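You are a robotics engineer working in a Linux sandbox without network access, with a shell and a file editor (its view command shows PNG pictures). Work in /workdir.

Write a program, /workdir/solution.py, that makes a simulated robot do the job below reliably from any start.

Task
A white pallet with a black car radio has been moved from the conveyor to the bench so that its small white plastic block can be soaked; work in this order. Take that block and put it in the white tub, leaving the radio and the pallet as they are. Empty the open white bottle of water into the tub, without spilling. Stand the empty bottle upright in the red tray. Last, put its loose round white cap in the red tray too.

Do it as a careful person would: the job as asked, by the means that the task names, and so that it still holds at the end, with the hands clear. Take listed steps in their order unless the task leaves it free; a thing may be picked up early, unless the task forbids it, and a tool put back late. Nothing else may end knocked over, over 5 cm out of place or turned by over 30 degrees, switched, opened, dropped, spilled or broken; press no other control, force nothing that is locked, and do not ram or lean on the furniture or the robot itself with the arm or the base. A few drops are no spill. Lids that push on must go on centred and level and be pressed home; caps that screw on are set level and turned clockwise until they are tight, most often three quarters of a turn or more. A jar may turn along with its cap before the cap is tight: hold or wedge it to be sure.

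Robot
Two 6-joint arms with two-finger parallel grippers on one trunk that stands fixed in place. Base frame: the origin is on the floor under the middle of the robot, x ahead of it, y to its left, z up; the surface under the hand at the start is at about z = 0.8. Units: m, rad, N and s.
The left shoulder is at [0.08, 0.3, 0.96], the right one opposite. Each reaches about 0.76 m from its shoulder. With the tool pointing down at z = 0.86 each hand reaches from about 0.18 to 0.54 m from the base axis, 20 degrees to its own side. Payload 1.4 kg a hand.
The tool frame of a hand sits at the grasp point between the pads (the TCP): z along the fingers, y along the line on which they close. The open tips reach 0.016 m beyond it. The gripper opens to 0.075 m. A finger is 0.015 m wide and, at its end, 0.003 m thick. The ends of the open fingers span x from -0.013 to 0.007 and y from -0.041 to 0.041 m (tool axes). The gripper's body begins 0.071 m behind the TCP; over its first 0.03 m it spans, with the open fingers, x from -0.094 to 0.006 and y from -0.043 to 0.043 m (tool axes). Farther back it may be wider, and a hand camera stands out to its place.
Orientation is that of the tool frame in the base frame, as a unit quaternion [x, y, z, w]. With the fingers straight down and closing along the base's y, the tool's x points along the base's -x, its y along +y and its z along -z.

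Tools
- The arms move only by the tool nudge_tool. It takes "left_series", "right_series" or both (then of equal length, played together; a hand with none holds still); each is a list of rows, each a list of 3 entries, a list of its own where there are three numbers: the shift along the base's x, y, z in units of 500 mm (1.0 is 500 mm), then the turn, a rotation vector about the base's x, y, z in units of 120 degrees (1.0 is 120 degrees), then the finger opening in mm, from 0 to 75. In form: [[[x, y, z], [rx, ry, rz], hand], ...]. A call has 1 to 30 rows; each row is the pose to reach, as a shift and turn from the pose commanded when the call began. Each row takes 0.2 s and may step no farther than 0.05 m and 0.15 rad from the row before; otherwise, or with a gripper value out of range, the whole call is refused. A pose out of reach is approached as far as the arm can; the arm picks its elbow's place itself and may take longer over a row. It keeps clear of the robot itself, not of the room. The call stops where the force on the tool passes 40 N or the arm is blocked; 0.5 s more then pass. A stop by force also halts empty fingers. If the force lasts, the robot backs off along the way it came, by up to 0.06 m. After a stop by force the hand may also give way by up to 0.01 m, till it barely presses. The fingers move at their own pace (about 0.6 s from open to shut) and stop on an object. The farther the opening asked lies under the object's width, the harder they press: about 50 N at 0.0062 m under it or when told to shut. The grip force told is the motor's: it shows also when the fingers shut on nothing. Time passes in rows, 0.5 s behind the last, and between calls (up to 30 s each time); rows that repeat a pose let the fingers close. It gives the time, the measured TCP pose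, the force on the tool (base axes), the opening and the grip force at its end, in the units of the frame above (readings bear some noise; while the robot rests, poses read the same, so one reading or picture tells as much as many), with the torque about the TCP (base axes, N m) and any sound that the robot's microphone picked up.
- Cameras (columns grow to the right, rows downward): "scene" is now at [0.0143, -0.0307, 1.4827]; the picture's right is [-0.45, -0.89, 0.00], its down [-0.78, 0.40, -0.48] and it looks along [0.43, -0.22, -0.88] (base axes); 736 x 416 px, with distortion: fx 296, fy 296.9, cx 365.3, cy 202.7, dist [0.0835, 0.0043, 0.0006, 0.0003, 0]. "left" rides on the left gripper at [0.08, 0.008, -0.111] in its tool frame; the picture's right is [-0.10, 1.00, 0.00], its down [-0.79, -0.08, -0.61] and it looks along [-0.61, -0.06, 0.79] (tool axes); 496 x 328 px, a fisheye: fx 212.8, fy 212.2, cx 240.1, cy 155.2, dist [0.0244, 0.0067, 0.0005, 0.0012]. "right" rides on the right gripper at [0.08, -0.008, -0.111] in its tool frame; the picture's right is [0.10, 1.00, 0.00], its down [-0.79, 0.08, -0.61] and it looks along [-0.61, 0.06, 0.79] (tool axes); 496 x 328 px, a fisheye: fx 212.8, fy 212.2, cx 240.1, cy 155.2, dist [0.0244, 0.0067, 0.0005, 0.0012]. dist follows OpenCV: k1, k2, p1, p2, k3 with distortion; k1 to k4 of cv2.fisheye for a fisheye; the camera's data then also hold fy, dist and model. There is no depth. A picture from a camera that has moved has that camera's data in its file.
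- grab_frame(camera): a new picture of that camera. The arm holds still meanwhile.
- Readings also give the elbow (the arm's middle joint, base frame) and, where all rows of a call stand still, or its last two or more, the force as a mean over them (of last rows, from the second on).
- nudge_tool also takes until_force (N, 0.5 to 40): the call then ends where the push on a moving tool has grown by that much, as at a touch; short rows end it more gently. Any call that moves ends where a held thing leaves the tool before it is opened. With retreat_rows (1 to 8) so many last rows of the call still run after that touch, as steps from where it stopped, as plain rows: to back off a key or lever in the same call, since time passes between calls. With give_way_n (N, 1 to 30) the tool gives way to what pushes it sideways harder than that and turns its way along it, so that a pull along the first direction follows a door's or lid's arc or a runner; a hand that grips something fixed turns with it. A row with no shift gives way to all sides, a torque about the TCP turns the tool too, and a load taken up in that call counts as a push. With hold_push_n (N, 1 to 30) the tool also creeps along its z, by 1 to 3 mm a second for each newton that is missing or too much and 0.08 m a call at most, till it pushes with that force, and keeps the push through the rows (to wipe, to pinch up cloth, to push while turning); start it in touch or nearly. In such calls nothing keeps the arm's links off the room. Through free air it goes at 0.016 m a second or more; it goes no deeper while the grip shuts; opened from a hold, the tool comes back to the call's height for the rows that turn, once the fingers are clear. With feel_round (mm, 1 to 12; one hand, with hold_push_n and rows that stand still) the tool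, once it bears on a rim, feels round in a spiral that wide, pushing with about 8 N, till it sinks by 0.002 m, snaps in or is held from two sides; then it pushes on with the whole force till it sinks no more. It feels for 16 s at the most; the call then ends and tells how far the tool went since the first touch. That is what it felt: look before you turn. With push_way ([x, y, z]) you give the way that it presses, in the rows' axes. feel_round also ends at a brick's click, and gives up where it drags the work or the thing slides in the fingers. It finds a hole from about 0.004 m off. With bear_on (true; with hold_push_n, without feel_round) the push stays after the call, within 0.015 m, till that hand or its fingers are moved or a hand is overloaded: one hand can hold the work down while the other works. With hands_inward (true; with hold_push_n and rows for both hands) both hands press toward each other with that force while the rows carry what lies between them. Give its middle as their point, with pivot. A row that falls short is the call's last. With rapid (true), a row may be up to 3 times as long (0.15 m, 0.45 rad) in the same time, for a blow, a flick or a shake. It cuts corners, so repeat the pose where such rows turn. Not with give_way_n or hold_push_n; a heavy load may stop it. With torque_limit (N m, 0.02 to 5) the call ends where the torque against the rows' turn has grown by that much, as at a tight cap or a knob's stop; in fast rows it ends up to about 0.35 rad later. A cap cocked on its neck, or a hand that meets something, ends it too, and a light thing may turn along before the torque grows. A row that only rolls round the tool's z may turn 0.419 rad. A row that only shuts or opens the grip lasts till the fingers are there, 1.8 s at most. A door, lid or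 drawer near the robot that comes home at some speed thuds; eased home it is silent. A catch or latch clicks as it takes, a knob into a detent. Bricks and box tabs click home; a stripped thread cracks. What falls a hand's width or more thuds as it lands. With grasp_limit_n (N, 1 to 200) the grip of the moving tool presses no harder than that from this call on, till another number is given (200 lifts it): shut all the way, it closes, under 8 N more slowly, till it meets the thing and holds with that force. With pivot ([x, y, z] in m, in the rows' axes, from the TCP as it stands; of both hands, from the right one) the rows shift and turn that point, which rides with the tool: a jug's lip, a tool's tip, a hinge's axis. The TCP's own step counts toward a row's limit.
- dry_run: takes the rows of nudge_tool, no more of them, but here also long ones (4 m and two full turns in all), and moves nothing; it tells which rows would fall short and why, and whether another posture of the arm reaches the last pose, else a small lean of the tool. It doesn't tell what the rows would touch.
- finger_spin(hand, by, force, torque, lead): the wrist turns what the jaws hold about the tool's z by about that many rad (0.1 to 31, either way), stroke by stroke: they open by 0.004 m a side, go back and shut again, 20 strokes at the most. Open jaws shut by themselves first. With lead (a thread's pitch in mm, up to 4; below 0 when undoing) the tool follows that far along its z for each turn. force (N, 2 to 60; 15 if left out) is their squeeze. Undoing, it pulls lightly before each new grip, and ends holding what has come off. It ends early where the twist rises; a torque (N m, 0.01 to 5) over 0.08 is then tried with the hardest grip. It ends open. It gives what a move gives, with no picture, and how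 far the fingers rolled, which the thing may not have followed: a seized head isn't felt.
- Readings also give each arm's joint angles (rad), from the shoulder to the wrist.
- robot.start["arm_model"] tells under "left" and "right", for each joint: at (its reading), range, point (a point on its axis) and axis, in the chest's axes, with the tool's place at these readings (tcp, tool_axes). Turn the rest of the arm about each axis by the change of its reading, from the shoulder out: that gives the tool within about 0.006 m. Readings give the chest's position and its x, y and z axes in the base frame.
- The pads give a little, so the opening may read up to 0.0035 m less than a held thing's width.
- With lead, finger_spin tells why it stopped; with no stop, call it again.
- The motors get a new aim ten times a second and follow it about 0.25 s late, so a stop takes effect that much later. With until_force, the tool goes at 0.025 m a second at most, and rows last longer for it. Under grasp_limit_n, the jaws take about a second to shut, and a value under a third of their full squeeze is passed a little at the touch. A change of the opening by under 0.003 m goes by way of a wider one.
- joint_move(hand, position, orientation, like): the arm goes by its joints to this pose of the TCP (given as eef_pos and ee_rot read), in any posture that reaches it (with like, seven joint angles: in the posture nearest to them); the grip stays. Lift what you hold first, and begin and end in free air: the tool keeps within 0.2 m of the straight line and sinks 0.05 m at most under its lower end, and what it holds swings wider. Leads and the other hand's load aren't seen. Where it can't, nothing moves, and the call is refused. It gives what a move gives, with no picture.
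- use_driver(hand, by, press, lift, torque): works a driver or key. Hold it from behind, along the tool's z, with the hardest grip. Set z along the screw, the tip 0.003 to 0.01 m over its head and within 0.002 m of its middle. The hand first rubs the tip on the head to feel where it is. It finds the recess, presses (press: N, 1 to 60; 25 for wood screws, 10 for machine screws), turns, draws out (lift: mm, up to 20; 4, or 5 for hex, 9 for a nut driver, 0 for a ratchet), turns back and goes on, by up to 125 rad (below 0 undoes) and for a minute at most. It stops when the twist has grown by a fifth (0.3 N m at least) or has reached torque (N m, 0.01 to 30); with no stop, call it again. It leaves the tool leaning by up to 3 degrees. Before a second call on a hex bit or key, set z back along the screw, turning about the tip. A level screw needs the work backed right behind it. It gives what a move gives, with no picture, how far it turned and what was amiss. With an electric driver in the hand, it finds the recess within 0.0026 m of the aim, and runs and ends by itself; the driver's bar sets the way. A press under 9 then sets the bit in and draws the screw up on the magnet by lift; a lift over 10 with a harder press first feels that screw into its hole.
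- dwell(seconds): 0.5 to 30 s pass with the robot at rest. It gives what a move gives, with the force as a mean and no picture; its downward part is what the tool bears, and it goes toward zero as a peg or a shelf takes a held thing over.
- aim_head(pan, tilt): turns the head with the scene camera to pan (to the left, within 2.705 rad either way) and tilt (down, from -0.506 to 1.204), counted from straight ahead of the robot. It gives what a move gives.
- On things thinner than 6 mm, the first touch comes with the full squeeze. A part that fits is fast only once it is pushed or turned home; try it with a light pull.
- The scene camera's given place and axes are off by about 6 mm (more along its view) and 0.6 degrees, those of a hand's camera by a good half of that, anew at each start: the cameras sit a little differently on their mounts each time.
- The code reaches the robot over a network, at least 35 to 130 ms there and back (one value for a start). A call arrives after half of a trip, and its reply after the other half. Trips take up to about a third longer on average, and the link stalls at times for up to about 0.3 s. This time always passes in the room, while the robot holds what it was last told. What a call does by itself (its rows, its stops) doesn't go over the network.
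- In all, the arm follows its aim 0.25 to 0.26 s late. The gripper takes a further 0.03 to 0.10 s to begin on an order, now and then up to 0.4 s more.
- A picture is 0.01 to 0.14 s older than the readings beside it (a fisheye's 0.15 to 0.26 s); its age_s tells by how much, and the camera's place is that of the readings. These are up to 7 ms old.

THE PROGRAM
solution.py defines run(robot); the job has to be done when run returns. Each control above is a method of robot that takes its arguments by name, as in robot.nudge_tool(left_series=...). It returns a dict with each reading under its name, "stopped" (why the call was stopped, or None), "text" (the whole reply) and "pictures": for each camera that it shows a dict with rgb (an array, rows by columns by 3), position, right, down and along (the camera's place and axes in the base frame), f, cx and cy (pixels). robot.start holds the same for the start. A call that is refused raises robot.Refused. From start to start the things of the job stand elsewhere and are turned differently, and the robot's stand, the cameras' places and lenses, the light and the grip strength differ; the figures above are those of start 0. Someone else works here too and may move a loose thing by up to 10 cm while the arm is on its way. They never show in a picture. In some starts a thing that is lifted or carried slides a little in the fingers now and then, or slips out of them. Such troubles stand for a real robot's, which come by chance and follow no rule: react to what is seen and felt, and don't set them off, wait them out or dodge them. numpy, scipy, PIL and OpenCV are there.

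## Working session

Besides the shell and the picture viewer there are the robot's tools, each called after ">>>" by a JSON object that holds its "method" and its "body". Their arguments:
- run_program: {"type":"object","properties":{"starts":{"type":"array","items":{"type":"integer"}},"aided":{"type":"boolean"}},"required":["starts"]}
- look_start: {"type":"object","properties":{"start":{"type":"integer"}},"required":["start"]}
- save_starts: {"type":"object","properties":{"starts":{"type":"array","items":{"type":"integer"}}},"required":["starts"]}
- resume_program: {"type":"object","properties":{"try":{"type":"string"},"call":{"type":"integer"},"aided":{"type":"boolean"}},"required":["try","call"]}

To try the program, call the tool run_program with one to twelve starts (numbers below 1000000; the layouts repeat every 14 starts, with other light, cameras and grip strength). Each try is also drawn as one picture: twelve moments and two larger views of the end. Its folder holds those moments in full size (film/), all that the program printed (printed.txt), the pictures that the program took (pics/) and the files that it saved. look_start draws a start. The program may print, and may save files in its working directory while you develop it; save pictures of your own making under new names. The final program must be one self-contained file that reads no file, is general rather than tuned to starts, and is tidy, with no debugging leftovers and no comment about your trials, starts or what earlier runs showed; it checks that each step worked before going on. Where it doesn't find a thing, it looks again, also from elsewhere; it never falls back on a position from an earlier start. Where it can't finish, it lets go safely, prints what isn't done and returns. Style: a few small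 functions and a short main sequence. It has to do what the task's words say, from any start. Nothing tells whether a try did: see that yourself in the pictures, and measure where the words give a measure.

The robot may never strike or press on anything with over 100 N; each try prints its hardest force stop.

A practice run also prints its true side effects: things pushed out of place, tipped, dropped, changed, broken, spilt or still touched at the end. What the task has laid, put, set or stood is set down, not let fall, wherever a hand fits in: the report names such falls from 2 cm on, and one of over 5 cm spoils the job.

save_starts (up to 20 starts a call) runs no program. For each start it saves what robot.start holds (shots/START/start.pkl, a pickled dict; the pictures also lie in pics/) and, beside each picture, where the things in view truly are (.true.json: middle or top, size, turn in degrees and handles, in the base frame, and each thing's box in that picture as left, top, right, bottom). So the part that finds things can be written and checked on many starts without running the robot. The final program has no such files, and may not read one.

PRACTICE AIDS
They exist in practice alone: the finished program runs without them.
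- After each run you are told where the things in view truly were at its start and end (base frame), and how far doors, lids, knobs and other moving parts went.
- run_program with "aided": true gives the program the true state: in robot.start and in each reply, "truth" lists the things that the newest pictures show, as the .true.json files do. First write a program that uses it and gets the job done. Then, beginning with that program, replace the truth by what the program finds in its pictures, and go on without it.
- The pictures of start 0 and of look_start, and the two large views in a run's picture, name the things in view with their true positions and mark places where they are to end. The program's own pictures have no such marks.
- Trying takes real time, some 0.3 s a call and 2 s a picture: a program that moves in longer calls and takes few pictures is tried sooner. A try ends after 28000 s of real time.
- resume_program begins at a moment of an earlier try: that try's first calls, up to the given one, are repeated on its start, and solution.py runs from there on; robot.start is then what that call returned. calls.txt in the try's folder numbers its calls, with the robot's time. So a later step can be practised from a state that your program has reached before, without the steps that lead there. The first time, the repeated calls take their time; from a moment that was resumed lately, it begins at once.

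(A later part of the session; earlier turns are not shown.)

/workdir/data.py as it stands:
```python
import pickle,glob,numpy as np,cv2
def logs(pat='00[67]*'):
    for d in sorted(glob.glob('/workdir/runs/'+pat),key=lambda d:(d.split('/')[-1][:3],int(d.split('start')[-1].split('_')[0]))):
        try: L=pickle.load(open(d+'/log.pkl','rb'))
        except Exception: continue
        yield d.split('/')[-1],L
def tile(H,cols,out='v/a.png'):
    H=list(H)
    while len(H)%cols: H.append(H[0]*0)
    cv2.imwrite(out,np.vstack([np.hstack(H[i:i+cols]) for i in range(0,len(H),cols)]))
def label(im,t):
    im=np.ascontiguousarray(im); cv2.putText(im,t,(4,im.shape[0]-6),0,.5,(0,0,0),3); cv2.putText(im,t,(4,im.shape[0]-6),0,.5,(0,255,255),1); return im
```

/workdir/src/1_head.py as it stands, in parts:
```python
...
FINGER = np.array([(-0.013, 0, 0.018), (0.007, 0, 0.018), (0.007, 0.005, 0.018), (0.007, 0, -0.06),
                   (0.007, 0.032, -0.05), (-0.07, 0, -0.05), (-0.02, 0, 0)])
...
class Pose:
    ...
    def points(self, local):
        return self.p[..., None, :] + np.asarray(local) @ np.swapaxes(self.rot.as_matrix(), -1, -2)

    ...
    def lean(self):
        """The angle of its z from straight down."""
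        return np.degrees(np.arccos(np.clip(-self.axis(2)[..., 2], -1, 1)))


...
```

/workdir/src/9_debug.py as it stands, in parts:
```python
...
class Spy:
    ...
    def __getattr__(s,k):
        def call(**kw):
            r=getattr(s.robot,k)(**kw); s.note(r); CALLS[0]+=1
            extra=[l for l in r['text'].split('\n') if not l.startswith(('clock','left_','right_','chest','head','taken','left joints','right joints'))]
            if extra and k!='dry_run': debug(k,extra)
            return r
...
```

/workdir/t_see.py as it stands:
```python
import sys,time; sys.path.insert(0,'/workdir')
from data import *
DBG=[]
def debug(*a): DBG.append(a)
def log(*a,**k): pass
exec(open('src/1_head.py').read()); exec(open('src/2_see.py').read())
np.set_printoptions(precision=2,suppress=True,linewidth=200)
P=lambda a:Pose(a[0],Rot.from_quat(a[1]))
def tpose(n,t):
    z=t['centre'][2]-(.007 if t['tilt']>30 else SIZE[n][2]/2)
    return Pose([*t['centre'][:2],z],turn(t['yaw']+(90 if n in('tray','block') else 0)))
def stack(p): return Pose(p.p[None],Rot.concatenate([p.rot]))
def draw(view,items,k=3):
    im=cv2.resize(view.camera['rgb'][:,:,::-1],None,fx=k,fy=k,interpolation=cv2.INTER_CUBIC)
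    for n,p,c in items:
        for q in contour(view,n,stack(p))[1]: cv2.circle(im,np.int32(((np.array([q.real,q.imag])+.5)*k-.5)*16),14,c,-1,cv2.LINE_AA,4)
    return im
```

```bash
cd /workdir; python3 rep.py '012*'; cat t_st.py; cat t_show.py
```

```text
012_start22 s-0.04 
  8.5 take block l m0.002 h1 l45 blo1.39/8 blo1.31/2 {28.6 'stops so far: 1, the hardest at 40 N', 'stopped in row 4 (left hand): the force on the tool passe} **28.6 the left arm was stopped: stopped in row 4 (left hand): the force on the tool passed its limit at 40 N (the readings are from after the stop); the commanded pose is now the measured one** {29.9 'stops so far: 1, the hardest at 40 N']} {31.9 'stops so far: 1, the hardest at 40 N']} {32.8 'stops so far: 1, the hardest at 40 N']} {35.0 'stops so far: 1, the hardest at 40 N']} {36.8 'stops so far: 1, the hardest at 40 N']} {38.0 tops so far: 1, the hardest at 40 N']} s-0.04 
  38.0 take block l m0.002 h2 l45 {47.2 'stops so far: 1, the hardest at 40 N']} {49.2 'stops so far: 1, the hardest at 40 N']} {50.0 'stops so far: 1, the hardest at 40 N']} {51.1 'stops so far: 1, the hardest at 40 N']} blo1.4/2 {53.8 'stops so far: 1, the hardest at 40 N']} blo1.37/2 {56.5 'stops so far: 1, the hardest at 40 N']} {57.3 'stops so far: 1, the hardest at 40 N']} {59.4 'stops so far: 1, the hardest at 40 N']} cl1,1,-2 w49.3 {61.0 'stops so far: 1, the hardest at 40 N']} rel m0.015 h-65 l39 {62.1 'stops so far: 1, the hardest at 40 N']} {64.1 'stops so far: 1, the hardest at 40 N']} {66.0 'stops so far: 1, the hardest at 40 N']} {67.0 'stops so far: 1, the hardest at 40 N']} (h0.91/-0) tub1.02/8 {70.9 'stops so far: 1, the hardest at 40 N']} {72.3 'stops so far: 1, the hardest at 40 N']} {73.7 'stops so far: 1, the hardest at 40 N']} foot0,1,-1 <block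 moved -1,0,-6 t0> {74.9 'stops so far: 1, the hardest at 40 N']} {76.9 'stops so far: 1, the hardest at 40 N']} {77.9 'stops so far: 1, the hardest at 40 N']} {79.2 'stops so far: 1, the hardest at 40 N']} {80.2 'stops so far: 1, the hardest at 40 N']} {83.5 'stops so far: 1, the hardest at 40 N']} {86.2 'stops so far: 1, the hardest at 40 N']} {87.3 tops so far: 1, the hardest at 40 N']} s0.06 
  87.3 take bottle r m0.03 h0 l65 {97.8 'stops so far: 1, the hardest at 40 N']} {100.3 'stops so far: 1, the hardest at 40 N']} {101.3 'stops so far: 1, the hardest at 40 N']} bot0.6/5 {104.8 'stops so far: 1, the hardest at 40 N']} bot0.82/5 {107.6 'stops so far: 1, the hardest at 40 N']} bot0.91/0 {110.7 'stops so far: 1, the hardest at 40 N']} {112.8 'stops so far: 1, the hardest at 40 N']} cl4,2,4 w56.3 {114.6 'stops so far: 1, the hardest at 40 N']} {115.9 'stops so far: 1, the hardest at 40 N']} {116.9 'stops so far: 1, the hardest at 40 N']} {118.3 'stops so far: 1, the hardest at 40 N']} {119.2 'stops so far: 1, the hardest at 40 N']} {120.7 'stops so far: 1, the hardest at 40 N']} {121.9 'stops so far: 1, the hardest at 40 N']} {123.0 'stops so far: 1, the hardest at 40 N']} (h0.84/-14) tub0.92/10 {126.9 'stops so far: 1, the hardest at 40 N']} (h0.88/-4) tub0.92/9 {130.7 'stops so far: 1, the hardest at 40 N']} (h0.92/-7) tub0.97/3 pour c0.22 {134.8 'stops so far: 1, the hardest at 40 N']} {136.2 'stops so far: 1, the hardest at 40 N']} {137.1 'stops so far: 1, the hardest at 40 N']} {138.7 'stops so far: 1, the hardest at 40 N']} {139.5 'stops so far: 1, the hardest at 40 N']} (h0.39/-6) entry1.14/12 {143.1 'stops so far: 1, the hardest at 40 N']} {145.8 'stops so far: 1, the hardest at 40 N']} {148.0 'stops so far: 1, the hardest at 40 N']} {149.7 'stops so far: 1,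 the hardest at 40 N']} {151.3 'stops so far: 1, the hardest at 40 N']} {153.2 'stops so far: 1, the hardest at 40 N']} {154.8 'stops so far: 1, the hardest at 40 N']} {156.7 'stops so far: 1, the hardest at 40 N']} {158.5 'stops so far: 1, the hardest at 40 N']} {160.3 'stops so far: 1, the hardest at 40 N']} {164.1 s so far: 1, the hardest at 40 N']} {169.2 'stops so far: 1, the hardest at 40 N']} {170.4 'stops so far: 1, the hardest at 40 N']} {171.2 'stops so far: 1, the hardest at 40 N']} {174.5 'stops so far: 1, the hardest at 40 N']} {177.3 'stops so far: 1, the hardest at 40 N']} {178.4 tops so far: 1, the hardest at 40 N']} s0.23 {186.9 'stops so far: 1, the hardest at 40 N']} {188.6 'stops so far: 1, the hardest at 40 N']} {189.6 'stops so far: 1, the hardest at 40 N']} (h0.77/-14) tra1.23/26 {193.4 'stops so far: 1, the hardest at 40 N']} (h0.78/0) tra1.28/3 {199.1 'stops so far: 1, the hardest at 40 N']} {200.5 'stops so far: 1, the hardest at 40 N']} {201.8 'stops so far: 1, the hardest at 40 N']} {202.6 'stops so far: 1, the hardest at 40 N']} {204.6 'stops so far: 1, the hardest at 40 N']} {206.0 'stops so far: 1, the hardest at 40 N']} {207.6 'stops so far: 1, the hardest at 40 N']} {208.8 'stops so far: 1, the hardest at 40 N']} foot-1,-0,-0 {210.4 'stops so far: 1, the hardest at 40 N']} {212.4 'stops so far: 1, the hardest at 40 N']} {214.7 'stops so far: 1, the hardest at 40 N']} {216.7 'stops so far: 1, the hardest at 40 N']} {217.8 tops so far: 1, the hardest at 40 N']} s0.24 
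  217.8 take cap r m0.026 h45 l36 {228.7 'stops so far: 1, the hardest at 40 N']} {231.5 'stops so far: 1, the hardest at 40 N']} {232.5 'stops so far: 1, the hardest at 40 N']} cap1.09/12 {234.5 'stops so far: 1, the hardest at 40 N']} cap1.16/3 {236.9 'stops so far: 1, the hardest at 40 N']} cap0.96/2 {239.5 'stops so far: 1, the hardest at 40 N']} {240.4 'stops so far: 1, the hardest at 40 N']} <cap moved 4,-4,0 t0> {242.5 'stops so far: 1, the hardest at 40 N']} cl4,2,3 w27.5 {244.2 'stops so far: 1, the hardest at 40 N']} {245.2 'stops so far: 1, the hardest at 40 N']} rel m0.013 h15 l46 {246.7 'stops so far: 1, the hardest at 40 N']} {247.5 'stops so far: 1, the hardest at 40 N']} {249.4 'stops so far: 1, the hardest at 40 N']} {251.2 'stops so far: 1, the hardest at 40 N']} {252.3 'stops so far: 1, the hardest at 40 N']} {253.3 'stops so far: 1, the hardest at 40 N']} (h0.48/4) tra1.31/5 {256.9 'stops so far: 1, the hardest at 40 N']} {258.3 'stops so far: 1, the hardest at 40 N']} {259.5 'stops so far: 1, the hardest at 40 N']} foot-1,0,-1 {261.0 'stops so far: 1, the hardest at 40 N']} {263.0 'stops so far: 1, the hardest at 40 N']} {265.3 'stops so far: 1, the hardest at 40 N']} {267.4 'stops so far: 1, the hardest at 40 N']} {268.5 tops so far: 1, the hardest at 40 N']} s0.24
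012_start23 s0.10 
  7.9 take block l m0.004 h1 l45 blo1.29/5 blo1.36/4 cl2,-0,-0 w49.2 rel m0.019 h-22 l45 (h0.99/1) tub1.18/7 foot-1,0,-1 <block moved 3,-2,-7 t0> s0.22 
  56.4 take bottle r m0.027 h45 l68 bot0.78/10 bot0.84/5 bot0.87/8 bot0.98/2 bot1.07/6 cl1,-2,1 w58.8 (h0.74/-12) tub1.05/14 (h0.79/-7) tub1.13/5 pour c0.17 (h0.6/16) entry1.02/19 s0.35 (h0.81/1) tra1.23/25 (h0.87/3) tra1.18/8 (h0.89/-0) tra1.21/2 foot0,0,1 <bottle moved 5,0,-6 t0> s0.36 
  188.8 take cap r m0.026 h-15 l36 cap1.2/17 cap1.19/1 cap1.13/3 cl3,-1,-1 w28.5 rel m0.012 h43 l47 (h1.12/0) tra1.25/12 (h0.88/0) tra1.3/1 foot1,0,1 s0.36
012_start24 s0.18 
  8.2 take block l m-0.002 h0 l42 blo1.41/3 blo1.24/2 cl-0,0,-1 w49.6 rel m0.024 h-90 l29 T0.010 (h1.48/-1) tub1.13/7 foot-0,-0,-1 s0.28 
  55.7 take bottle r m0.027 h35 l65 bot0.68/9 bot0.66/1 bot0.82/4 bot0.89/2 cl1,1,4 w59.1 (h0.85/5) tub0.94/13 (h0.87/-0) tub1.0/3 pour c0.16 (h0.77/-0) entry1.04/15 s0.46 (h0.87/2) tra1.18/32 (h0.92/-1) tra1.12/3 foot2,2,6 s0.47 
  183.8 take cap l m0.026 h-85 l36 cap1.23/15 cap1.21/0 cap1.14/2 cl-0,0,-1 w28.6 rel m0.003 h-84 l41 (h1.14/0) tra1.28/11 (h1.1/0) tra1.26/2 foot-0,-1,1 <bottle moved -4,1,0 t0> <cap moved 1,-2,-8 t0> <tray moved -6,1,0 t0> s0.47
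012_start26 s0.04 
  8.0 take block l m0.001 h3 l45 blo1.36/7 blo1.3/2 cl2,-0,-1 w49.4 rel m0.02 h-76 l32 (h1.18/0) tub1.1/9 (h1.14/-0) tub1.04/4 foot-2,-1,0 s0.16 
  57.3 take bottle r m0.029 h40 l65 bot0.67/13 bot0.66/1 bot0.85/7 bot0.91/2 cl1,1,2 w58.8 (h0.74/2) tub1.09/7 pour c0.15 (h0.77/-1) entry0.88/9 s0.32 (h0.71/-4) tra1.26/18 (h0.69/-6) tra1.28/1 <bottle moved 4,0,-2 t5> foot3,-0,12 <bottle moved 6,-1,-1 t0> s0.32 
  180.5 take cap r m0.026 h-5 l36 cap1.08/13 cap1.1/1 cap1.06/3 cl2,-0,1 w28.6 rel m0.013 h73 l46 (h0.72/4) tra1.25/11 (h0.96/-2) tra1.28/2 foot1,0,-0 s0.33
012_start27 s0.03 
  8.1 take block l m-0.002 h0 l45 blo1.36/9 blo1.35/0 blo1.35/2 cl0,1,-0 w49.5 rel m0.02 h-68 l35 T0.011 (h0.98/1) tub1.04/5 foot1,-1,8 s0.13 
  57.9 take bottle r m0.024 h-15 l56 bot0.68/14 bot0.62/4 bot0.66/6 bot0.77/1 cl1,1,1 w58.8 (h0.9/-1) tub1.01/13 (h0.83/0) tub0.99/1 pour c0.27 T0.004 (h0.87/-3) entry1.08/9 T-0.011 s0.30 (h0.7/2) tra1.26/13 (h0.72/-2) tra1.31/1 foot4,2,8 s0.30 
  191.0 take cap r m0.026 h45 l36 cap1.0/19 cap1.06/3 cap0.96/0 cl3,3,1 w28.5 rel m0.012 h41 l47 (h0.55/2) tra1.29/8 foot0,-0,0 s0.30
012_start30 s0.02 
  8.3 take block l m-0.003 h0 l45 blo1.4/19 blo1.43/1 blo1.39/3 <block moved 1,6,0 t0> cl1,4,3 w49.3 rel m0.025 h-80 l33 T0.011 (h1.4/0) tub1.14/3 foot-1,-0,1 <block moved 1,-7,-9 t45> s0.13 
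  58.5 take bottle r m0.029 h55 l62 bot0.8/28 bot0.77/3 bot0.84/7 bot0.84/3 cl2,-1,1 w57.9 {95.0 'right hand out of reach, approached as far as the arm can: row 9 (row 9: joint 4 at its end (1 is} {96.0 'right hand out of reach, approached as far as the arm can: row 2 (row 2: joint 4 at its end (1 is} (h0.79/-12) tub1.11/18 (h0.82/-6) tub1.13/3 pour c0.15 {113.5 'right hand out of reach, approached as far as the arm can: row 13 (row 13: joint 4 at its end (1 } {114.4 'right hand out of reach, approached as far as the arm can: row 1 (row 1: joint 4 at its end (1 is} {115.3 'right hand out of reach, approached as far as the arm can: row 1 (row 1: joint 4 at its end (1 is} {116.2 'right hand out of reach, approached as far as the arm can: row 1 (row 1: joint 4 at its end (1 is} (h0.89/17) entry0.4/49 {149.1 'right hand out of reach, approached as far as the arm can: row 2 (row 2: joint 4 at its end (1 is} {149.9 'right hand out of reach, approached as far as the arm can: row 1 (row 1: joint 4 at its end (1 is} {150.8 'right hand out of reach, approached as far as the arm can: row 1 (row 1: joint 4 at its end (1 is} {151.6 'right hand out of reach, approached as far as the arm can: row 1 (row 1: joint 4 at its end (1 is} s0.31 (h0.75/-18) tra1.22/10 (h0.81/2) tra1.26/2 foot-1,-0,-0 <bottle moved -5,-1,-1 t0> s0.31 
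  201.9 take cap l m0.026 h-85 l36 cap1.19/17 cap1.19/2 cap1.21/2 cl0,1,0 w28.5 rel m0.007 h-90 l44 (h1.11/1) tra1.23/10 (h1.1/-0) tra1.28/1 foot-1,1,-1 s0.32
012_start34 s0.10 
  8.1 take block l m-0.003 h0 l45 blo1.42/17 blo1.4/1 blo1.36/3 cl2,-1,-0 w49.3 rel m0.022 h-95 l30 (h1.14/-0) tub1.11/10 (h1.39/0) tub0.98/3 foot-0,-0,0 <block moved 0,2,-5 t0> s0.19 
  61.1 take bottle r m0.028 h45 l65 bot0.71/19 bot0.75/7 bot0.81/6 bot0.74/3 cl2,1,2 w57.6 (h0.78/3) tub1.07/11 (h0.77/0) tub1.11/2 pour c0.16 (h0.63/-1) entry1.2/10 s0.37 (h0.78/-0) tra1.24/8 foot4,1,7 <bottle moved 1,5,-1 t0> s0.37 
  187.1 take cap l m0.026 h-85 l36 cap1.15/11 cap1.12/1 cap1.13/2 cl-1,0,-1 w28.5 rel m0.001 h-12 l39 (h1.08/0) tra1.11/4 <tray moved 4,2,0 t0> foot11,-14,27 **225.1 the cap does not come down** s0.37 rel m0.001 h-60 l37 (h1.28/-1) tra1.28/6 <tray moved 4,3,0 t0> <bottle moved 6,10,0 t0> <tray moved 9,10,0 t0> foot0,-2,2 <tray moved 4,5,0 t0> <cap moved -4,3,0 t0> s0.37
exec(open('t_see.py').read()); import re
np.set_printoptions(precision=0,suppress=True)
for n,L in logs(sys.argv[1]):
    k=[i for i,l in enumerate(L) if l['tag']=='sight' and l['name']=='tray' and l['held']=='bottle']
    if not k: continue
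    l=L[k[-1]]; tray=P(l['expected']); r=[x for x in L[k[-1]:] if x['tag']=='released'][0]; s=[x for x in L[k[-1]:] if x['tag']=='survey'][0]
    bel=(P(r['hand'])*P(r['grip'])); loc=lambda p:tray.inv().points([p])[0][:2]*1000
    err=np.r_[tray.p[:2]-s['truth']['tray']['centre'][:2],0]; true=np.array(s['truth']['bottle']['centre'])+err
    S=Scene(); v=View(s['pic']); b=search(v,'bottle',S); t=search(v,'tray',S)
    pre=np.array(r['truth']['bottle']['centre'])+err
    print(n,'believed',loc(bel.p),'released',loc(pre),'t',r['truth']['bottle']['tilt'],'true',loc(true),'true-believed(base)',(true-bel.p)[:2]*1000,'survey-true(base)',(b.p-t.p-true+tray.p)[:2]*1000,'look h%.0f stand h%.0f'%((P(l['hand'])*P(l['grip'])).yaw(),bel.yaw()),'tilt %.0f'%(180-bel.lean()))
exec(open('t_see.py').read())
run=sys.argv[1]; idx=sys.argv[2:]
for n,L in logs(run):
    if not idx: print(n,[(i,l['tag'],l['name'],round(l['clock'])) for i,l in enumerate(L)]); continue
    H=[]
    for i in map(int,idx):
        l=L[i]; v=View(l['pic']); items=[(l['name'],P(l[k]),c) for k,c in(('expected',(0,0,255)),('seen',(0,255,0))) if l[k]]
        im=draw(v,items,1) if l["pic"]["model"]=="fisheye" else cv2.resize(l["pic"]["rgb"][110:274,244:492,::-1],(496,328),interpolation=cv2.INTER_CUBIC)
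        H.append(label(im,f"{i} {l['tag']} {l['name']} {l['clock']:.0f} {l['score'] or 0:.2f}"))
    tile(H,min(3,len(H)))
```

```bash
cd /workdir; sed -i "s/'taken','left joints'/'taken','stops so far','left joints'/" src/9_debug.py; head -32 runs/012_start22/debug.txt | cut -c1-260; python3 t_show.py 012_start22; python3 t_st.py '012*'; sed -n 1,22p runs/012_start22/calls.txt | cut -c1-250
```

```text
  [0.0] camera 1.24 [-3.6  0.9 10.2]
  [0.0] camera 0.68 [-2.4  1.2  4.4]
  [0.0] RESUME None
  [7.2] STATE 2
  [8.5] search tub 1.14 [0.572 0.024 1.27 ]
  [8.5] search bottle 0.94 [ 0.6 -0.1  3.5]
  [8.5] search tray 1.24 [ 0.5 -0.2 15.5]
  [8.5] search cap 1.21 [ 0.5  0.1 -5.2]
  [8.5] search block 1.21 [0.526 0.249 1.346]
  [8.5] survey {'tub': (array([0.572, 0.024]), 1), 'bottle': (array([ 0.63, -0.07]), 3), 'tray': (array([ 0.517, -0.214]), 15), 'cap': (array([0.453, 0.114]), -5), 'block': (array([0.526, 0.249]), 1)} shade -0.03853279
  [8.5] take block left merit 0.002 heading 1 lean 45
  [8.5] travel [0.05  0.043 0.043] [0.397 0.39  0.973]
  [18.4] reach [ 6.4  0.5 12.3]
  [23.0] sight block 1.39 change [ 0.2  7.5 -2.2] offset [ 0.2  7.5 -2.2] twist [-0.8  2.3 -1.7]
  [25.7] sight block 1.31 change [-1.1  1.6 -0.6] offset [-0.9  9.1 -2.7] twist [-0.6  1.7 -1.8]
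  [28.6] nudge_tool ['stops so far: 1, the hardest at 40 N', 'stopped in row 4 (left hand): the force on the tool passed its limit at 40 N (the readings are from after the stop); the commanded pose is now the measured one']
  [28.6] TROUBLE the left arm was stopped: stopped in row 4 (left hand): the force on the tool passed its limit at 40 N (the readings are from after the stop); the commanded pose is now the measured one
  [29.9] nudge_tool ['stops so far: 1, the hardest at 40 N']
  [31.9] nudge_tool ['stops so far: 1, the hardest at 40 N']
  [31.9] travel [0.03 0.03 0.05] [0.394 0.415 0.987]
  [32.8] nudge_tool ['stops so far: 1, the hardest at 40 N']
  [35.0] nudge_tool ['stops so far: 1, the hardest at 40 N']
  [36.8] nudge_tool ['stops so far: 1, the hardest at 40 N']
  [36.8] STATE 19
  [38.0] aim_head ['stops so far: 1, the hardest at 40 N']
  [38.0] search tub 1.16 [0.6 0.  1.6]
  [38.0] search bottle 0.94 [ 0.6 -0.1  3.7]
  [38.0] search tray 1.24 [ 0.5 -0.2 15.5]
  [38.0] search cap 1.21 [0.5 0.1 5.6]
  [38.0] search block 1.2 [0.5 0.2 1.5]
  [38.0] survey {'tub': (array([0.572, 0.024]), 2), 'bottle': (array([ 0.63, -0.07]), 4), 'tray': (array([ 0.517, -0.214]), 16), 'cap': (array([0.453, 0.114]), 6), 'block': (array([0.526, 0.249]), 2)} shade -0.038659
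  [38.0] take block left merit 0.002 heading 2 lean 45
012_start22 [(0, 'survey', None, 8), (1, 'sight', 'block', 23), (2, 'sight', 'block', 26), (3, 'released', None, 30), (4, 'survey', None, 38), (5, 'sight', 'block', 51), (6, 'sight', 'block', 54), (7, 'final', 'block', 57), (8, 'sight', 'tub', 67), (9, 'released', None, 75), (10, 'survey', None, 87), (11, 'sight', 'bottle', 101), (12, 'sight', 'bottle', 105), (13, 'sight', 'bottle', 108), (14, 'final', 'bottle', 111), (15, 'sight', 'tub', 123), (16, 'sight', 'tub', 127), (17, 'sight', 'tub', 131), (18, 'sight', 'tub', 140), (19, 'pouring', None, 151), (20, 'pouring', None, 160), (21, 'survey', None, 178), (22, 'sight', 'tray', 190), (23, 'sight', 'tray', 193), (24, 'back', 'tray', 203), (25, 'hover', 'tray', 205), (26, 'stage', 'tray', 206), (27, 'stage', 'tray', 208), (28, 'stage', 'tray', 209), (29, 'released', None, 210), (30, 'survey', None, 218), (31, 'sight', 'cap', 232), (32, 'sight', 'cap', 234), (33, 'sight', 'cap', 237), (34, 'final', 'cap', 240), (35, 'sight', 'tray', 253), (36, 'released', None, 261), (37, 'survey', None, 268)]
012_start22 believed [35. -8.] released [36.  6.] t 0 true [36.  6.] true-believed(base) [-3. 13.] survey-true(base) [ 3. -1.] look h-9 stand h-15 tilt 0
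012_start23 believed [35. -8.] released [ 45. -21.] t 0 true [ 45. -21.] true-believed(base) [16. -1.] survey-true(base) [ 4. -3.] look h-21 stand h-35 tilt 0
012_start24 believed [37. -6.] released [40. -2.] t 0 true [40. -2.] true-believed(base) [1. 4.] survey-true(base) [ 2. -0.] look h10 stand h55 tilt 1
012_start26 believed [32.  6.] released [45.  3.] t 0 true [46.  3.] true-believed(base) [ 6. 13.] survey-true(base) [ 3. -3.] look h9 stand h-50 tilt 1
012_start27 believed [41.  4.] released [42. -2.] t 0 true [42. -2.] true-believed(base) [ 5. -4.] survey-true(base) [ 4. -2.] look h-11 stand h15 tilt 0
012_start30 believed [-35.  -8.] released [-35. -16.] t 0 true [-35. -16.] true-believed(base) [ 8. -1.] survey-true(base) [ 4. -2.] look h1 stand h50 tilt 0
012_start34 believed [-32.  -8.] released [-26.  -6.] t 0 true [-28.  -6.] true-believed(base) [2. 4.] survey-true(base) [-2.  0.] look h30 stand h75 tilt 1
1 3.5 s nudge_tool
2 7.2 s nudge_tool
3 8.5 s aim_head
4 8.7 s grab_frame
5 18.4 s nudge_tool
6 19.3 s nudge_tool
7 21.1 s nudge_tool
8 22.0 s nudge_tool
9 23.0 s nudge_tool
10 23.1 s grab_frame
11 25.7 s nudge_tool
12 25.9 s grab_frame
13 28.6 s nudge_tool
14 29.9 s nudge_tool
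15 30.0 s grab_frame
16 31.9 s nudge_tool
17 32.8 s nudge_tool
18 35.0 s nudge_tool
19 36.8 s nudge_tool
20 38.0 s aim_head
21 38.1 s grab_frame
22 47.2 s nudge_tool
```

View /workdir/runs/012_start34/film.png

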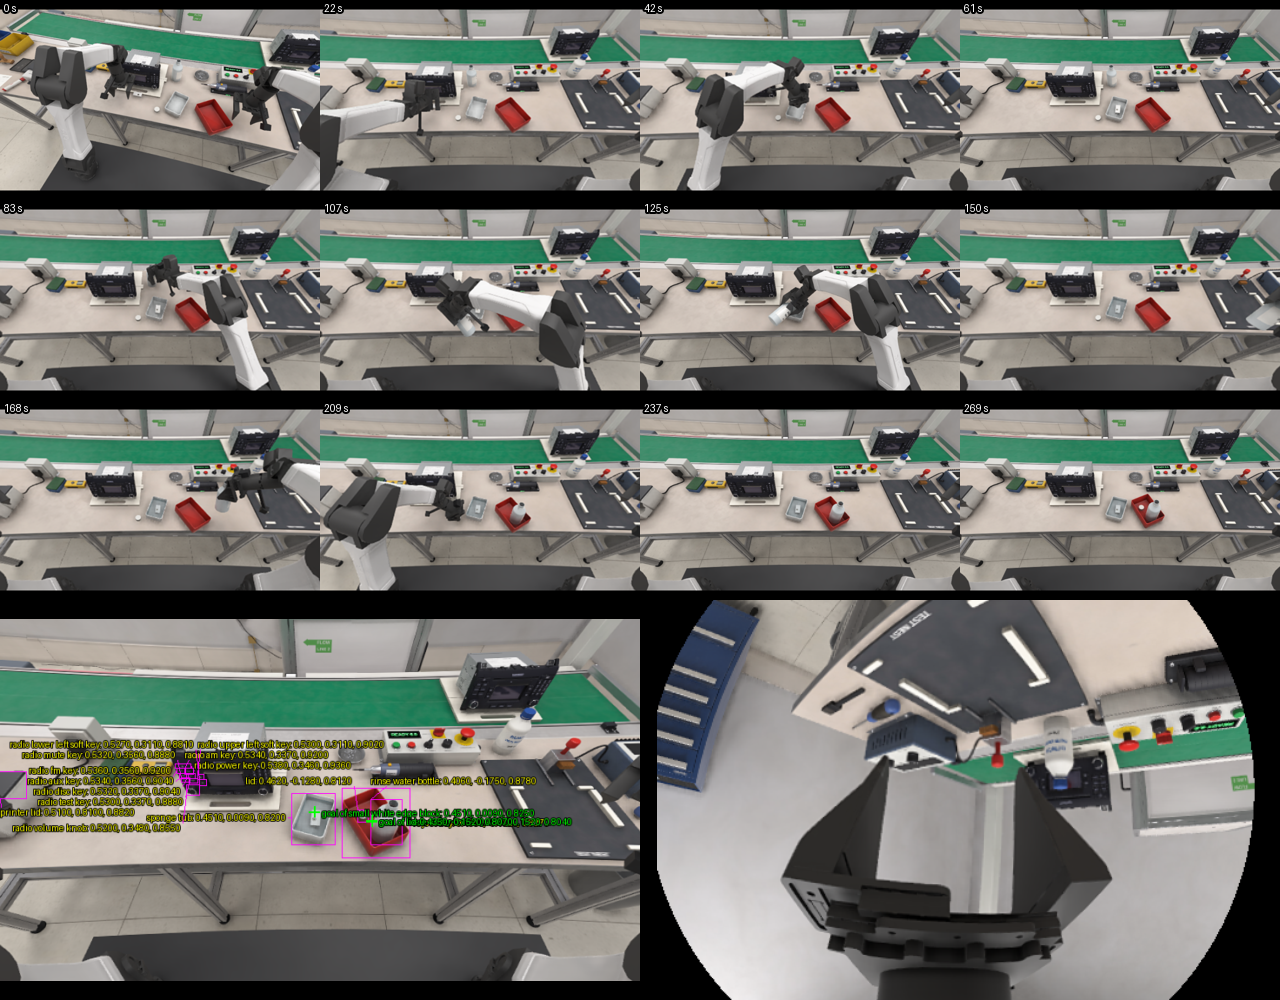

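```bash
cd /workdir; python3 t_show.py 012_start34; grep -n -A60 'take cap' runs/012_start34/debug.txt | grep -v search | cut -c1-230; python3 t_show.py 012_start22 1 2 3 5 6 7; cp v/a.png v/b.png
```

```text
012_start34 [(0, 'survey', None, 8), (1, 'sight', 'block', 20), (2, 'sight', 'block', 22), (3, 'sight', 'block', 25), (4, 'final', 'block', 27), (5, 'sight', 'tub', 38), (6, 'sight', 'tub', 42), (7, 'released', None, 50), (8, 'survey', None, 61), (9, 'sight', 'bottle', 74), (10, 'sight', 'bottle', 77), (11, 'sight', 'bottle', 80), (12, 'sight', 'bottle', 83), (13, 'final', 'bottle', 86), (14, 'sight', 'tub', 99), (15, 'sight', 'tub', 103), (16, 'sight', 'tub', 112), (17, 'pouring', None, 125), (18, 'pouring', None, 134), (19, 'survey', None, 150), (20, 'sight', 'tray', 160), (21, 'back', 'tray', 171), (22, 'hover', 'tray', 173), (23, 'stage', 'tray', 174), (24, 'stage', 'tray', 176), (25, 'stage', 'tray', 177), (26, 'released', None, 178), (27, 'survey', None, 187), (28, 'sight', 'cap', 200), (29, 'sight', 'cap', 202), (30, 'sight', 'cap', 204), (31, 'final', 'cap', 207), (32, 'sight', 'tray', 218), (33, 'survey', None, 237), (34, 'sight', 'tray', 251), (35, 'released', None, 259), (36, 'survey', None, 269)]
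86:  [187.1] take cap left merit 0.026 heading -85 lean 36
87-  [187.1] travel [0.05 0.05 0.05] [0.342 0.332 0.97 ]
88-  [199.9] sight cap 1.15 change [ 1.1 11.3  0.5] offset [-15.9   8.6   3.4] twist [ 0.054 -1.251 -0.617]
89-  [201.9] sight cap 1.12 change [-0.401 -0.89  -0.837] offset [-16.3   7.7   2.6] twist [ 0.086 -1.132 -0.754]
90-  [204.4] sight cap 1.13 change [-0.152 -1.494  0.13 ] offset [-16.5   6.2   2.7] twist [-0.119 -0.925 -0.252]
91-  [206.7] reach [-0.036  0.932  0.027]
92-  [209.4] closed [-0.736  0.132 -0.873] 0.0285
93-  [210.8] release merit 0.001 heading -12 lean 39
94-  [210.8] travel [0.044 0.025 0.025] [ 0.406 -0.004  0.94 ]
95-  [218.0] held 1.08 [ 0.594 -0.89   0.493] [-0.189  0.265 -0.014]
96-  [218.0] sight tray 1.11 change [-1.  -4.2 -0.9] offset [-17.5   2.    1.8] twist [-2.2 -0.7 -1.5]
97-  [221.0] stage [-0.7 -2.2 -2.5]
98-  [222.2] stage [ 3.6 -5.4 16.3]
99-  [223.5] TRUTH tray [0.414, -0.175, 0.827] -> [0.418, -0.173, 0.827] 0
100-  [223.5] stage [ 10.8 -14.3  27.4]
101-  [223.5] foot [ 0.445 -0.132  0.837] [ 10.8 -14.3  27.4]
102-  [225.1] TROUBLE the cap does not come down
103-  [226.7] reach [ -0.8   1.5 -18.3]
104-  [227.9] travel [0.033 0.033 0.05 ] [0.367 0.222 0.997]
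105-  [232.0] reach [ 3.4 -1.2 13.2]
106-  [235.8] STATE 138
111-  [236.9] survey {'tub': (array([0.441, 0.013]), 163), 'bottle': (array([ 0.386, -0.19 ]), 0), 'tray': (array([ 0.405, -0.17 ]), 30), 'block': (array([0.438, 0.007]), -96)} shade 0.37178943
112-  [236.9] release merit 0.001 heading -60 lean 37
113-  [236.9] travel [0.05  0.022 0.022] [0.373 0.206 0.976]
114-  [250.6] held 1.28 [-0.3  2.1 -0.6] [0.1 2.9 0.1]
115-  [250.6] sight tray 1.28 change [-3.  5.  2.] offset [-20.5   7.1   3.8] twist [-3.4  1.1 -2. ]
116-  [254.3] stage [-0.7 -1.6  0.3]
117-  [255.6] TRUTH tray [0.419, -0.172, 0.827] -> [0.423, -0.169, 0.827] 0
118-  [255.6] stage [ 1.1 -4.7  7.4]
119-  [256.9] TRUTH bottle [0.399, -0.189, 0.878] -> [0.405, -0.179, 0.878] 0
120-  [256.9] TRUTH tray [0.423, -0.169, 0.827] -> [0.432, -0.159, 0.827] 0
121-  [256.9] stage [ 0.  -2.4  1.6]
122-  [256.9] foot [ 0.448 -0.126  0.808] [ 0.  -2.4  1.6]
123-  [258.7] TRUTH tray [0.432, -0.159, 0.827] -> [0.436, -0.154, 0.827] 0
124-  [260.6] TRUTH cap [0.466, -0.131, 0.812] -> [0.462, -0.128, 0.812] 0
125-  [260.6] reach [ -5.8  10.4 -28.7]
126-  [261.8] travel [0.023 0.023 0.05 ] [0.371 0.223 0.983]
127-  [268.0] STATE 154
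133-  [269.1] survey {'tub': (array([0.44 , 0.013]), 164), 'bottle': (array([ 0.396, -0.174]), 3), 'tray': (array([ 0.425, -0.151]), 26), 'cap': (array([ 0.453, -0.127]), 3), 'block': (array([0.438, 0.007]), -95)} shade 0.36772826
```

View /workdir/v/b.png

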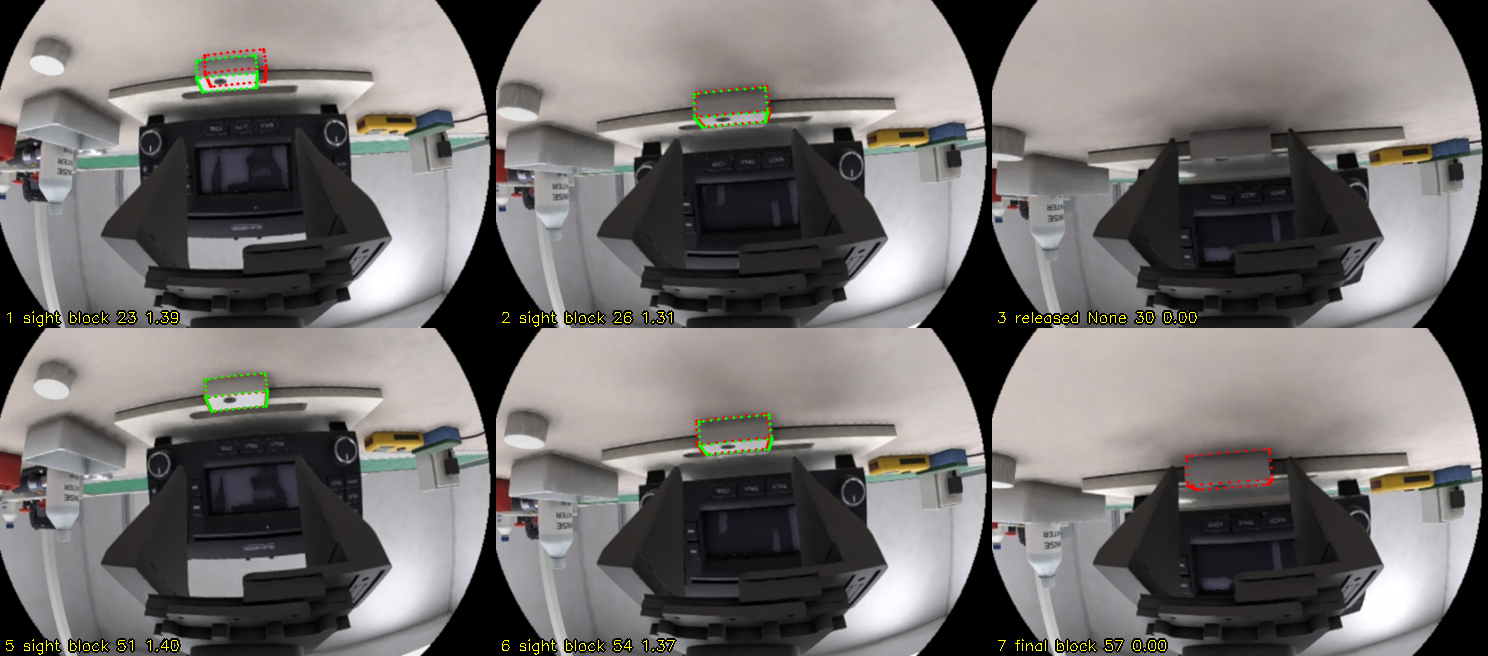

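```bash
cd /workdir; cat > t_x.py <<'E'
exec(open('t_see.py').read())
for n,L in logs('012_start22'):
    for i in (1,2,3,5,6,7):
        l=L[i]; h=P(l['hand']); r=P(l['reading'])
        print(i,l['tag'],h.p.round(4),r.p.round(4),'lean %.1f %.1f'%(h.lean(),r.lean()),'lowest',(h.points(FINGER)[:,2].min()-.8).round(4))
E
python3 t_x.py; cat t_see.py; ls runs/012_start22 runs/012_start22/pics | head -30; python3 t_show.py 012_start34 32 34 35 36
```

```text
1 sight [0.49 0.25 0.89] [0.49 0.25 0.89] lean 45.2 45.2 lowest 0.072
2 sight [0.5  0.25 0.85] [0.5  0.24 0.85] lean 44.9 47.2 lowest 0.0288
3 released [0.51 0.25 0.82] [0.51 0.24 0.82] lean 44.4 46.1 lowest -0.0005
5 sight [0.49 0.25 0.89] [0.49 0.24 0.89] lean 45.3 47.0 lowest 0.0742
6 sight [0.5  0.25 0.85] [0.5  0.24 0.85] lean 44.3 46.8 lowest 0.03
7 final [0.52 0.25 0.82] [0.52 0.24 0.82] lean 45.0 46.8 lowest -0.001
import sys,time; sys.path.insert(0,'/workdir')
from data import *
DBG=[]
def debug(*a): DBG.append(a)
def log(*a,**k): pass
exec(open('src/1_head.py').read()); exec(open('src/2_see.py').read())
np.set_printoptions(precision=2,suppress=True,linewidth=200)
P=lambda a:Pose(a[0],Rot.from_quat(a[1]))
def tpose(n,t):
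    z=t['centre'][2]-(.007 if t['tilt']>30 else SIZE[n][2]/2)
    return Pose([*t['centre'][:2],z],turn(t['yaw']+(90 if n in('tray','block') else 0)))
def stack(p): return Pose(p.p[None],Rot.concatenate([p.rot]))
def draw(view,items,k=3):
    im=cv2.resize(view.camera['rgb'][:,:,::-1],None,fx=k,fy=k,interpolation=cv2.INTER_CUBIC)
    for n,p,c in items:
        for q in contour(view,n,stack(p))[1]: cv2.circle(im,np.int32(((np.array([q.real,q.imag])+.5)*k-.5)*16),14,c,-1,cv2.LINE_AA,4)
    return im
runs/012_start22:
calls.txt
debug.txt
film
film.png
log.pkl
pics
printed.txt
solution.py
states.pkl

runs/012_start22/pics:
000_left.json
000_left.png
000_right.json
000_right.png
000_scene.json
000_scene.png
005_scene.json
005_scene.png
012_left.json
012_left.png
015_left.json
015_left.png
018_left.json
018_left.png
026_scene.json
026_scene.png
032_left.json
032_left.png
```

View /workdir/v/a.png

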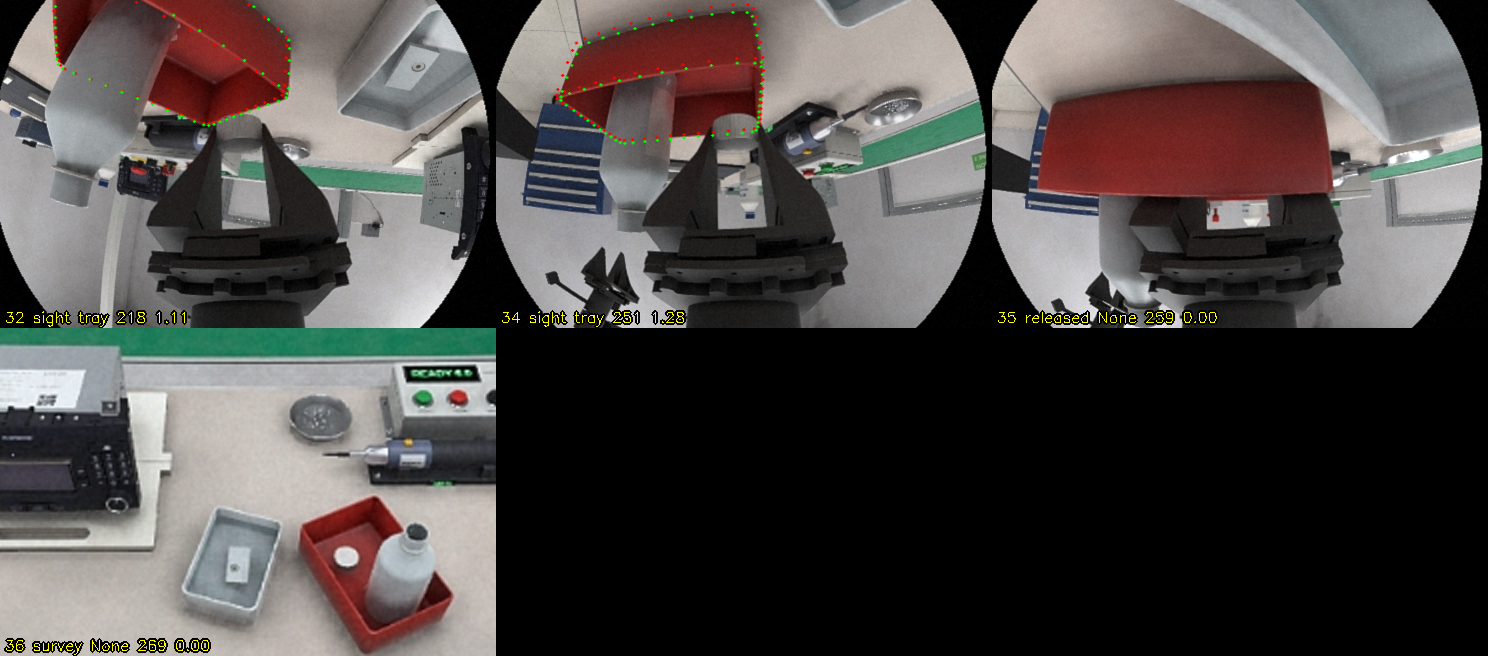

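```bash
cd /workdir; cat testplan.py; cat data.py; grep -h '\] stand' runs/012*/debug.txt
```

```text
exec(open('t_see.py').read()); exec(open('src/3_arm.py').read())
from util import start
np.set_printoptions(precision=3,suppress=True,linewidth=250)
class FA(Arm):
    def reading(s): return getattr(s,'at',None) or Arm.reading(s)
    def width(s): return SIZE[s.held][1] if s.held else .075
    def move(s,*w,**k): s.at=w[-1]
def desc(h,g): return 'h%.0f l%.0f'%((h*g).yaw(),h.lean())
def work(a):
    n,L=a; l=[l for l in L if l['tag']=='survey'][0]; S=Scene(); t0=time.time(); out=[]
    class R: start=start(int(n.split('start')[1]))
    S.things={k:tpose(k,l['truth'][k]) for k in THINGS}; S.clutter=map_clutter(View(l['pic']).without(*(solid(k,p,1.15) for k,p in S.things.items())))
    A,B=FA(R,S,'left'),FA(R,S,'right'); A.at=A.parking; B.at=B.parking
    def tr(arm,g): travel(S,arm,g); out.append('T'+str((DBG[-1][1]*1000).round().astype(int))+'%.2f'%DBG[-1][2][2])
    m,h,g=plan_grasp(S,A,'block'); tr(A,h.shifted(.042*(UP-h.axis(2)))); m2,h2=plan_release(S,A,'block',g,'tub'); out.append(f'block {desc(h,g)} {m:.3f} -> {desc(h2,g)} {m2:.3f}')
    A.held,A.grip,A.at='block',g,h.shifted(.05*UP); tr(A,h2.shifted(.075*UP)); del S.things['block']
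    m,h,g=plan_grasp(S,B,'bottle'); st=h.shifted(-.11*h.axis(2)+.02*UP)*Pose(np.zeros(3),turn(0.,h.lean()-45)); tr(B,st); out.append(f'bottle {desc(h,g)} {m:.3f} marg {B.posture(stack(h))[0]}')
    B.held,B.grip,B.at='bottle',g,h.shifted(.075*UP); k=plan_look(S,B,'tub'); out.append('\n        look %d %d %d %.2f %.3f'%DBG[-1][1:]); tr(B,k)
    p=plan_pour(S,B); out.append('pour %d %d %s %.2f'%DBG[-1][1:]); tr(B,p[0]); tr(B,B.parking); del S.things['bottle']
    k=plan_look(S,B,'tray'); out.append('\n        look %d %d %d %.2f %.3f'%DBG[-1][1:]); tr(B,k); h=plan_stand(S,[A,B],B); out.append(f'stand {desc(h,g)} {DBG[-1][1]}'); tr(B,h.shifted(.08*UP))
    S.things['bottle']=h*g; B.held=None; B.at=B.parking
    for arm in (A,B):
        m,h,g=plan_grasp(S,arm,'cap'); m2,h2=plan_release(S,arm,'cap',g,'tray'); out.append(f'cap{arm.side[0]} {desc(h,g)} {m:.3f} -> {desc(h2,g)} {m2:.3f}')
    return n[4:]+' '+' '.join(out).replace('np.float64','')+' %.0fs'%(time.time()-t0)
if __name__=='__main__':
    from multiprocessing import Pool
    for r in Pool(2).map(work,list(logs('00[67]*'))): print(r)
    class R: start=start(0)
    B=FA(R,Scene(),'right'); print(B.posture(stack(Pose([0.36,-.27,1.04],tool(30.,15.))))[0],B.posture(stack(B.parking))[0])
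import pickle,glob,numpy as np,cv2
def logs(pat='00[67]*'):
    for d in sorted(glob.glob('/workdir/runs/'+pat),key=lambda d:(d.split('/')[-1][:3],int(d.split('start')[-1].split('_')[0]))):
        try: L=pickle.load(open(d+'/log.pkl','rb'))
        except Exception: continue
        yield d.split('/')[-1],L
def tile(H,cols,out='v/a.png'):
    H=list(H)
    while len(H)%cols: H.append(H[0]*0)
    cv2.imwrite(out,np.vstack([np.hstack(H[i:i+cols]) for i in range(0,len(H),cols)]))
def label(im,t):
    im=np.ascontiguousarray(im); cv2.putText(im,t,(4,im.shape[0]-6),0,.5,(0,0,0),3); cv2.putText(im,t,(4,im.shape[0]-6),0,.5,(0,255,255),1); return im
  [193.4] stand [0.014, 0.014, 0.022, 0.021]
  [165.4] stand [0.016, 0.015, 0.022, 0.022]
  [156.8] stand [0.013, 0.012, 0.016, 0.013]
  [155.6] stand [0.014, 0.015, 0.021, 0.021]
  [164.7] stand [0.018, 0.015, 0.022, 0.022]
  [175.1] stand [0.019, 0.019, 0.015, 0.015]
  [160.3] stand [0.017, 0.015, 0.016, 0.014]
```

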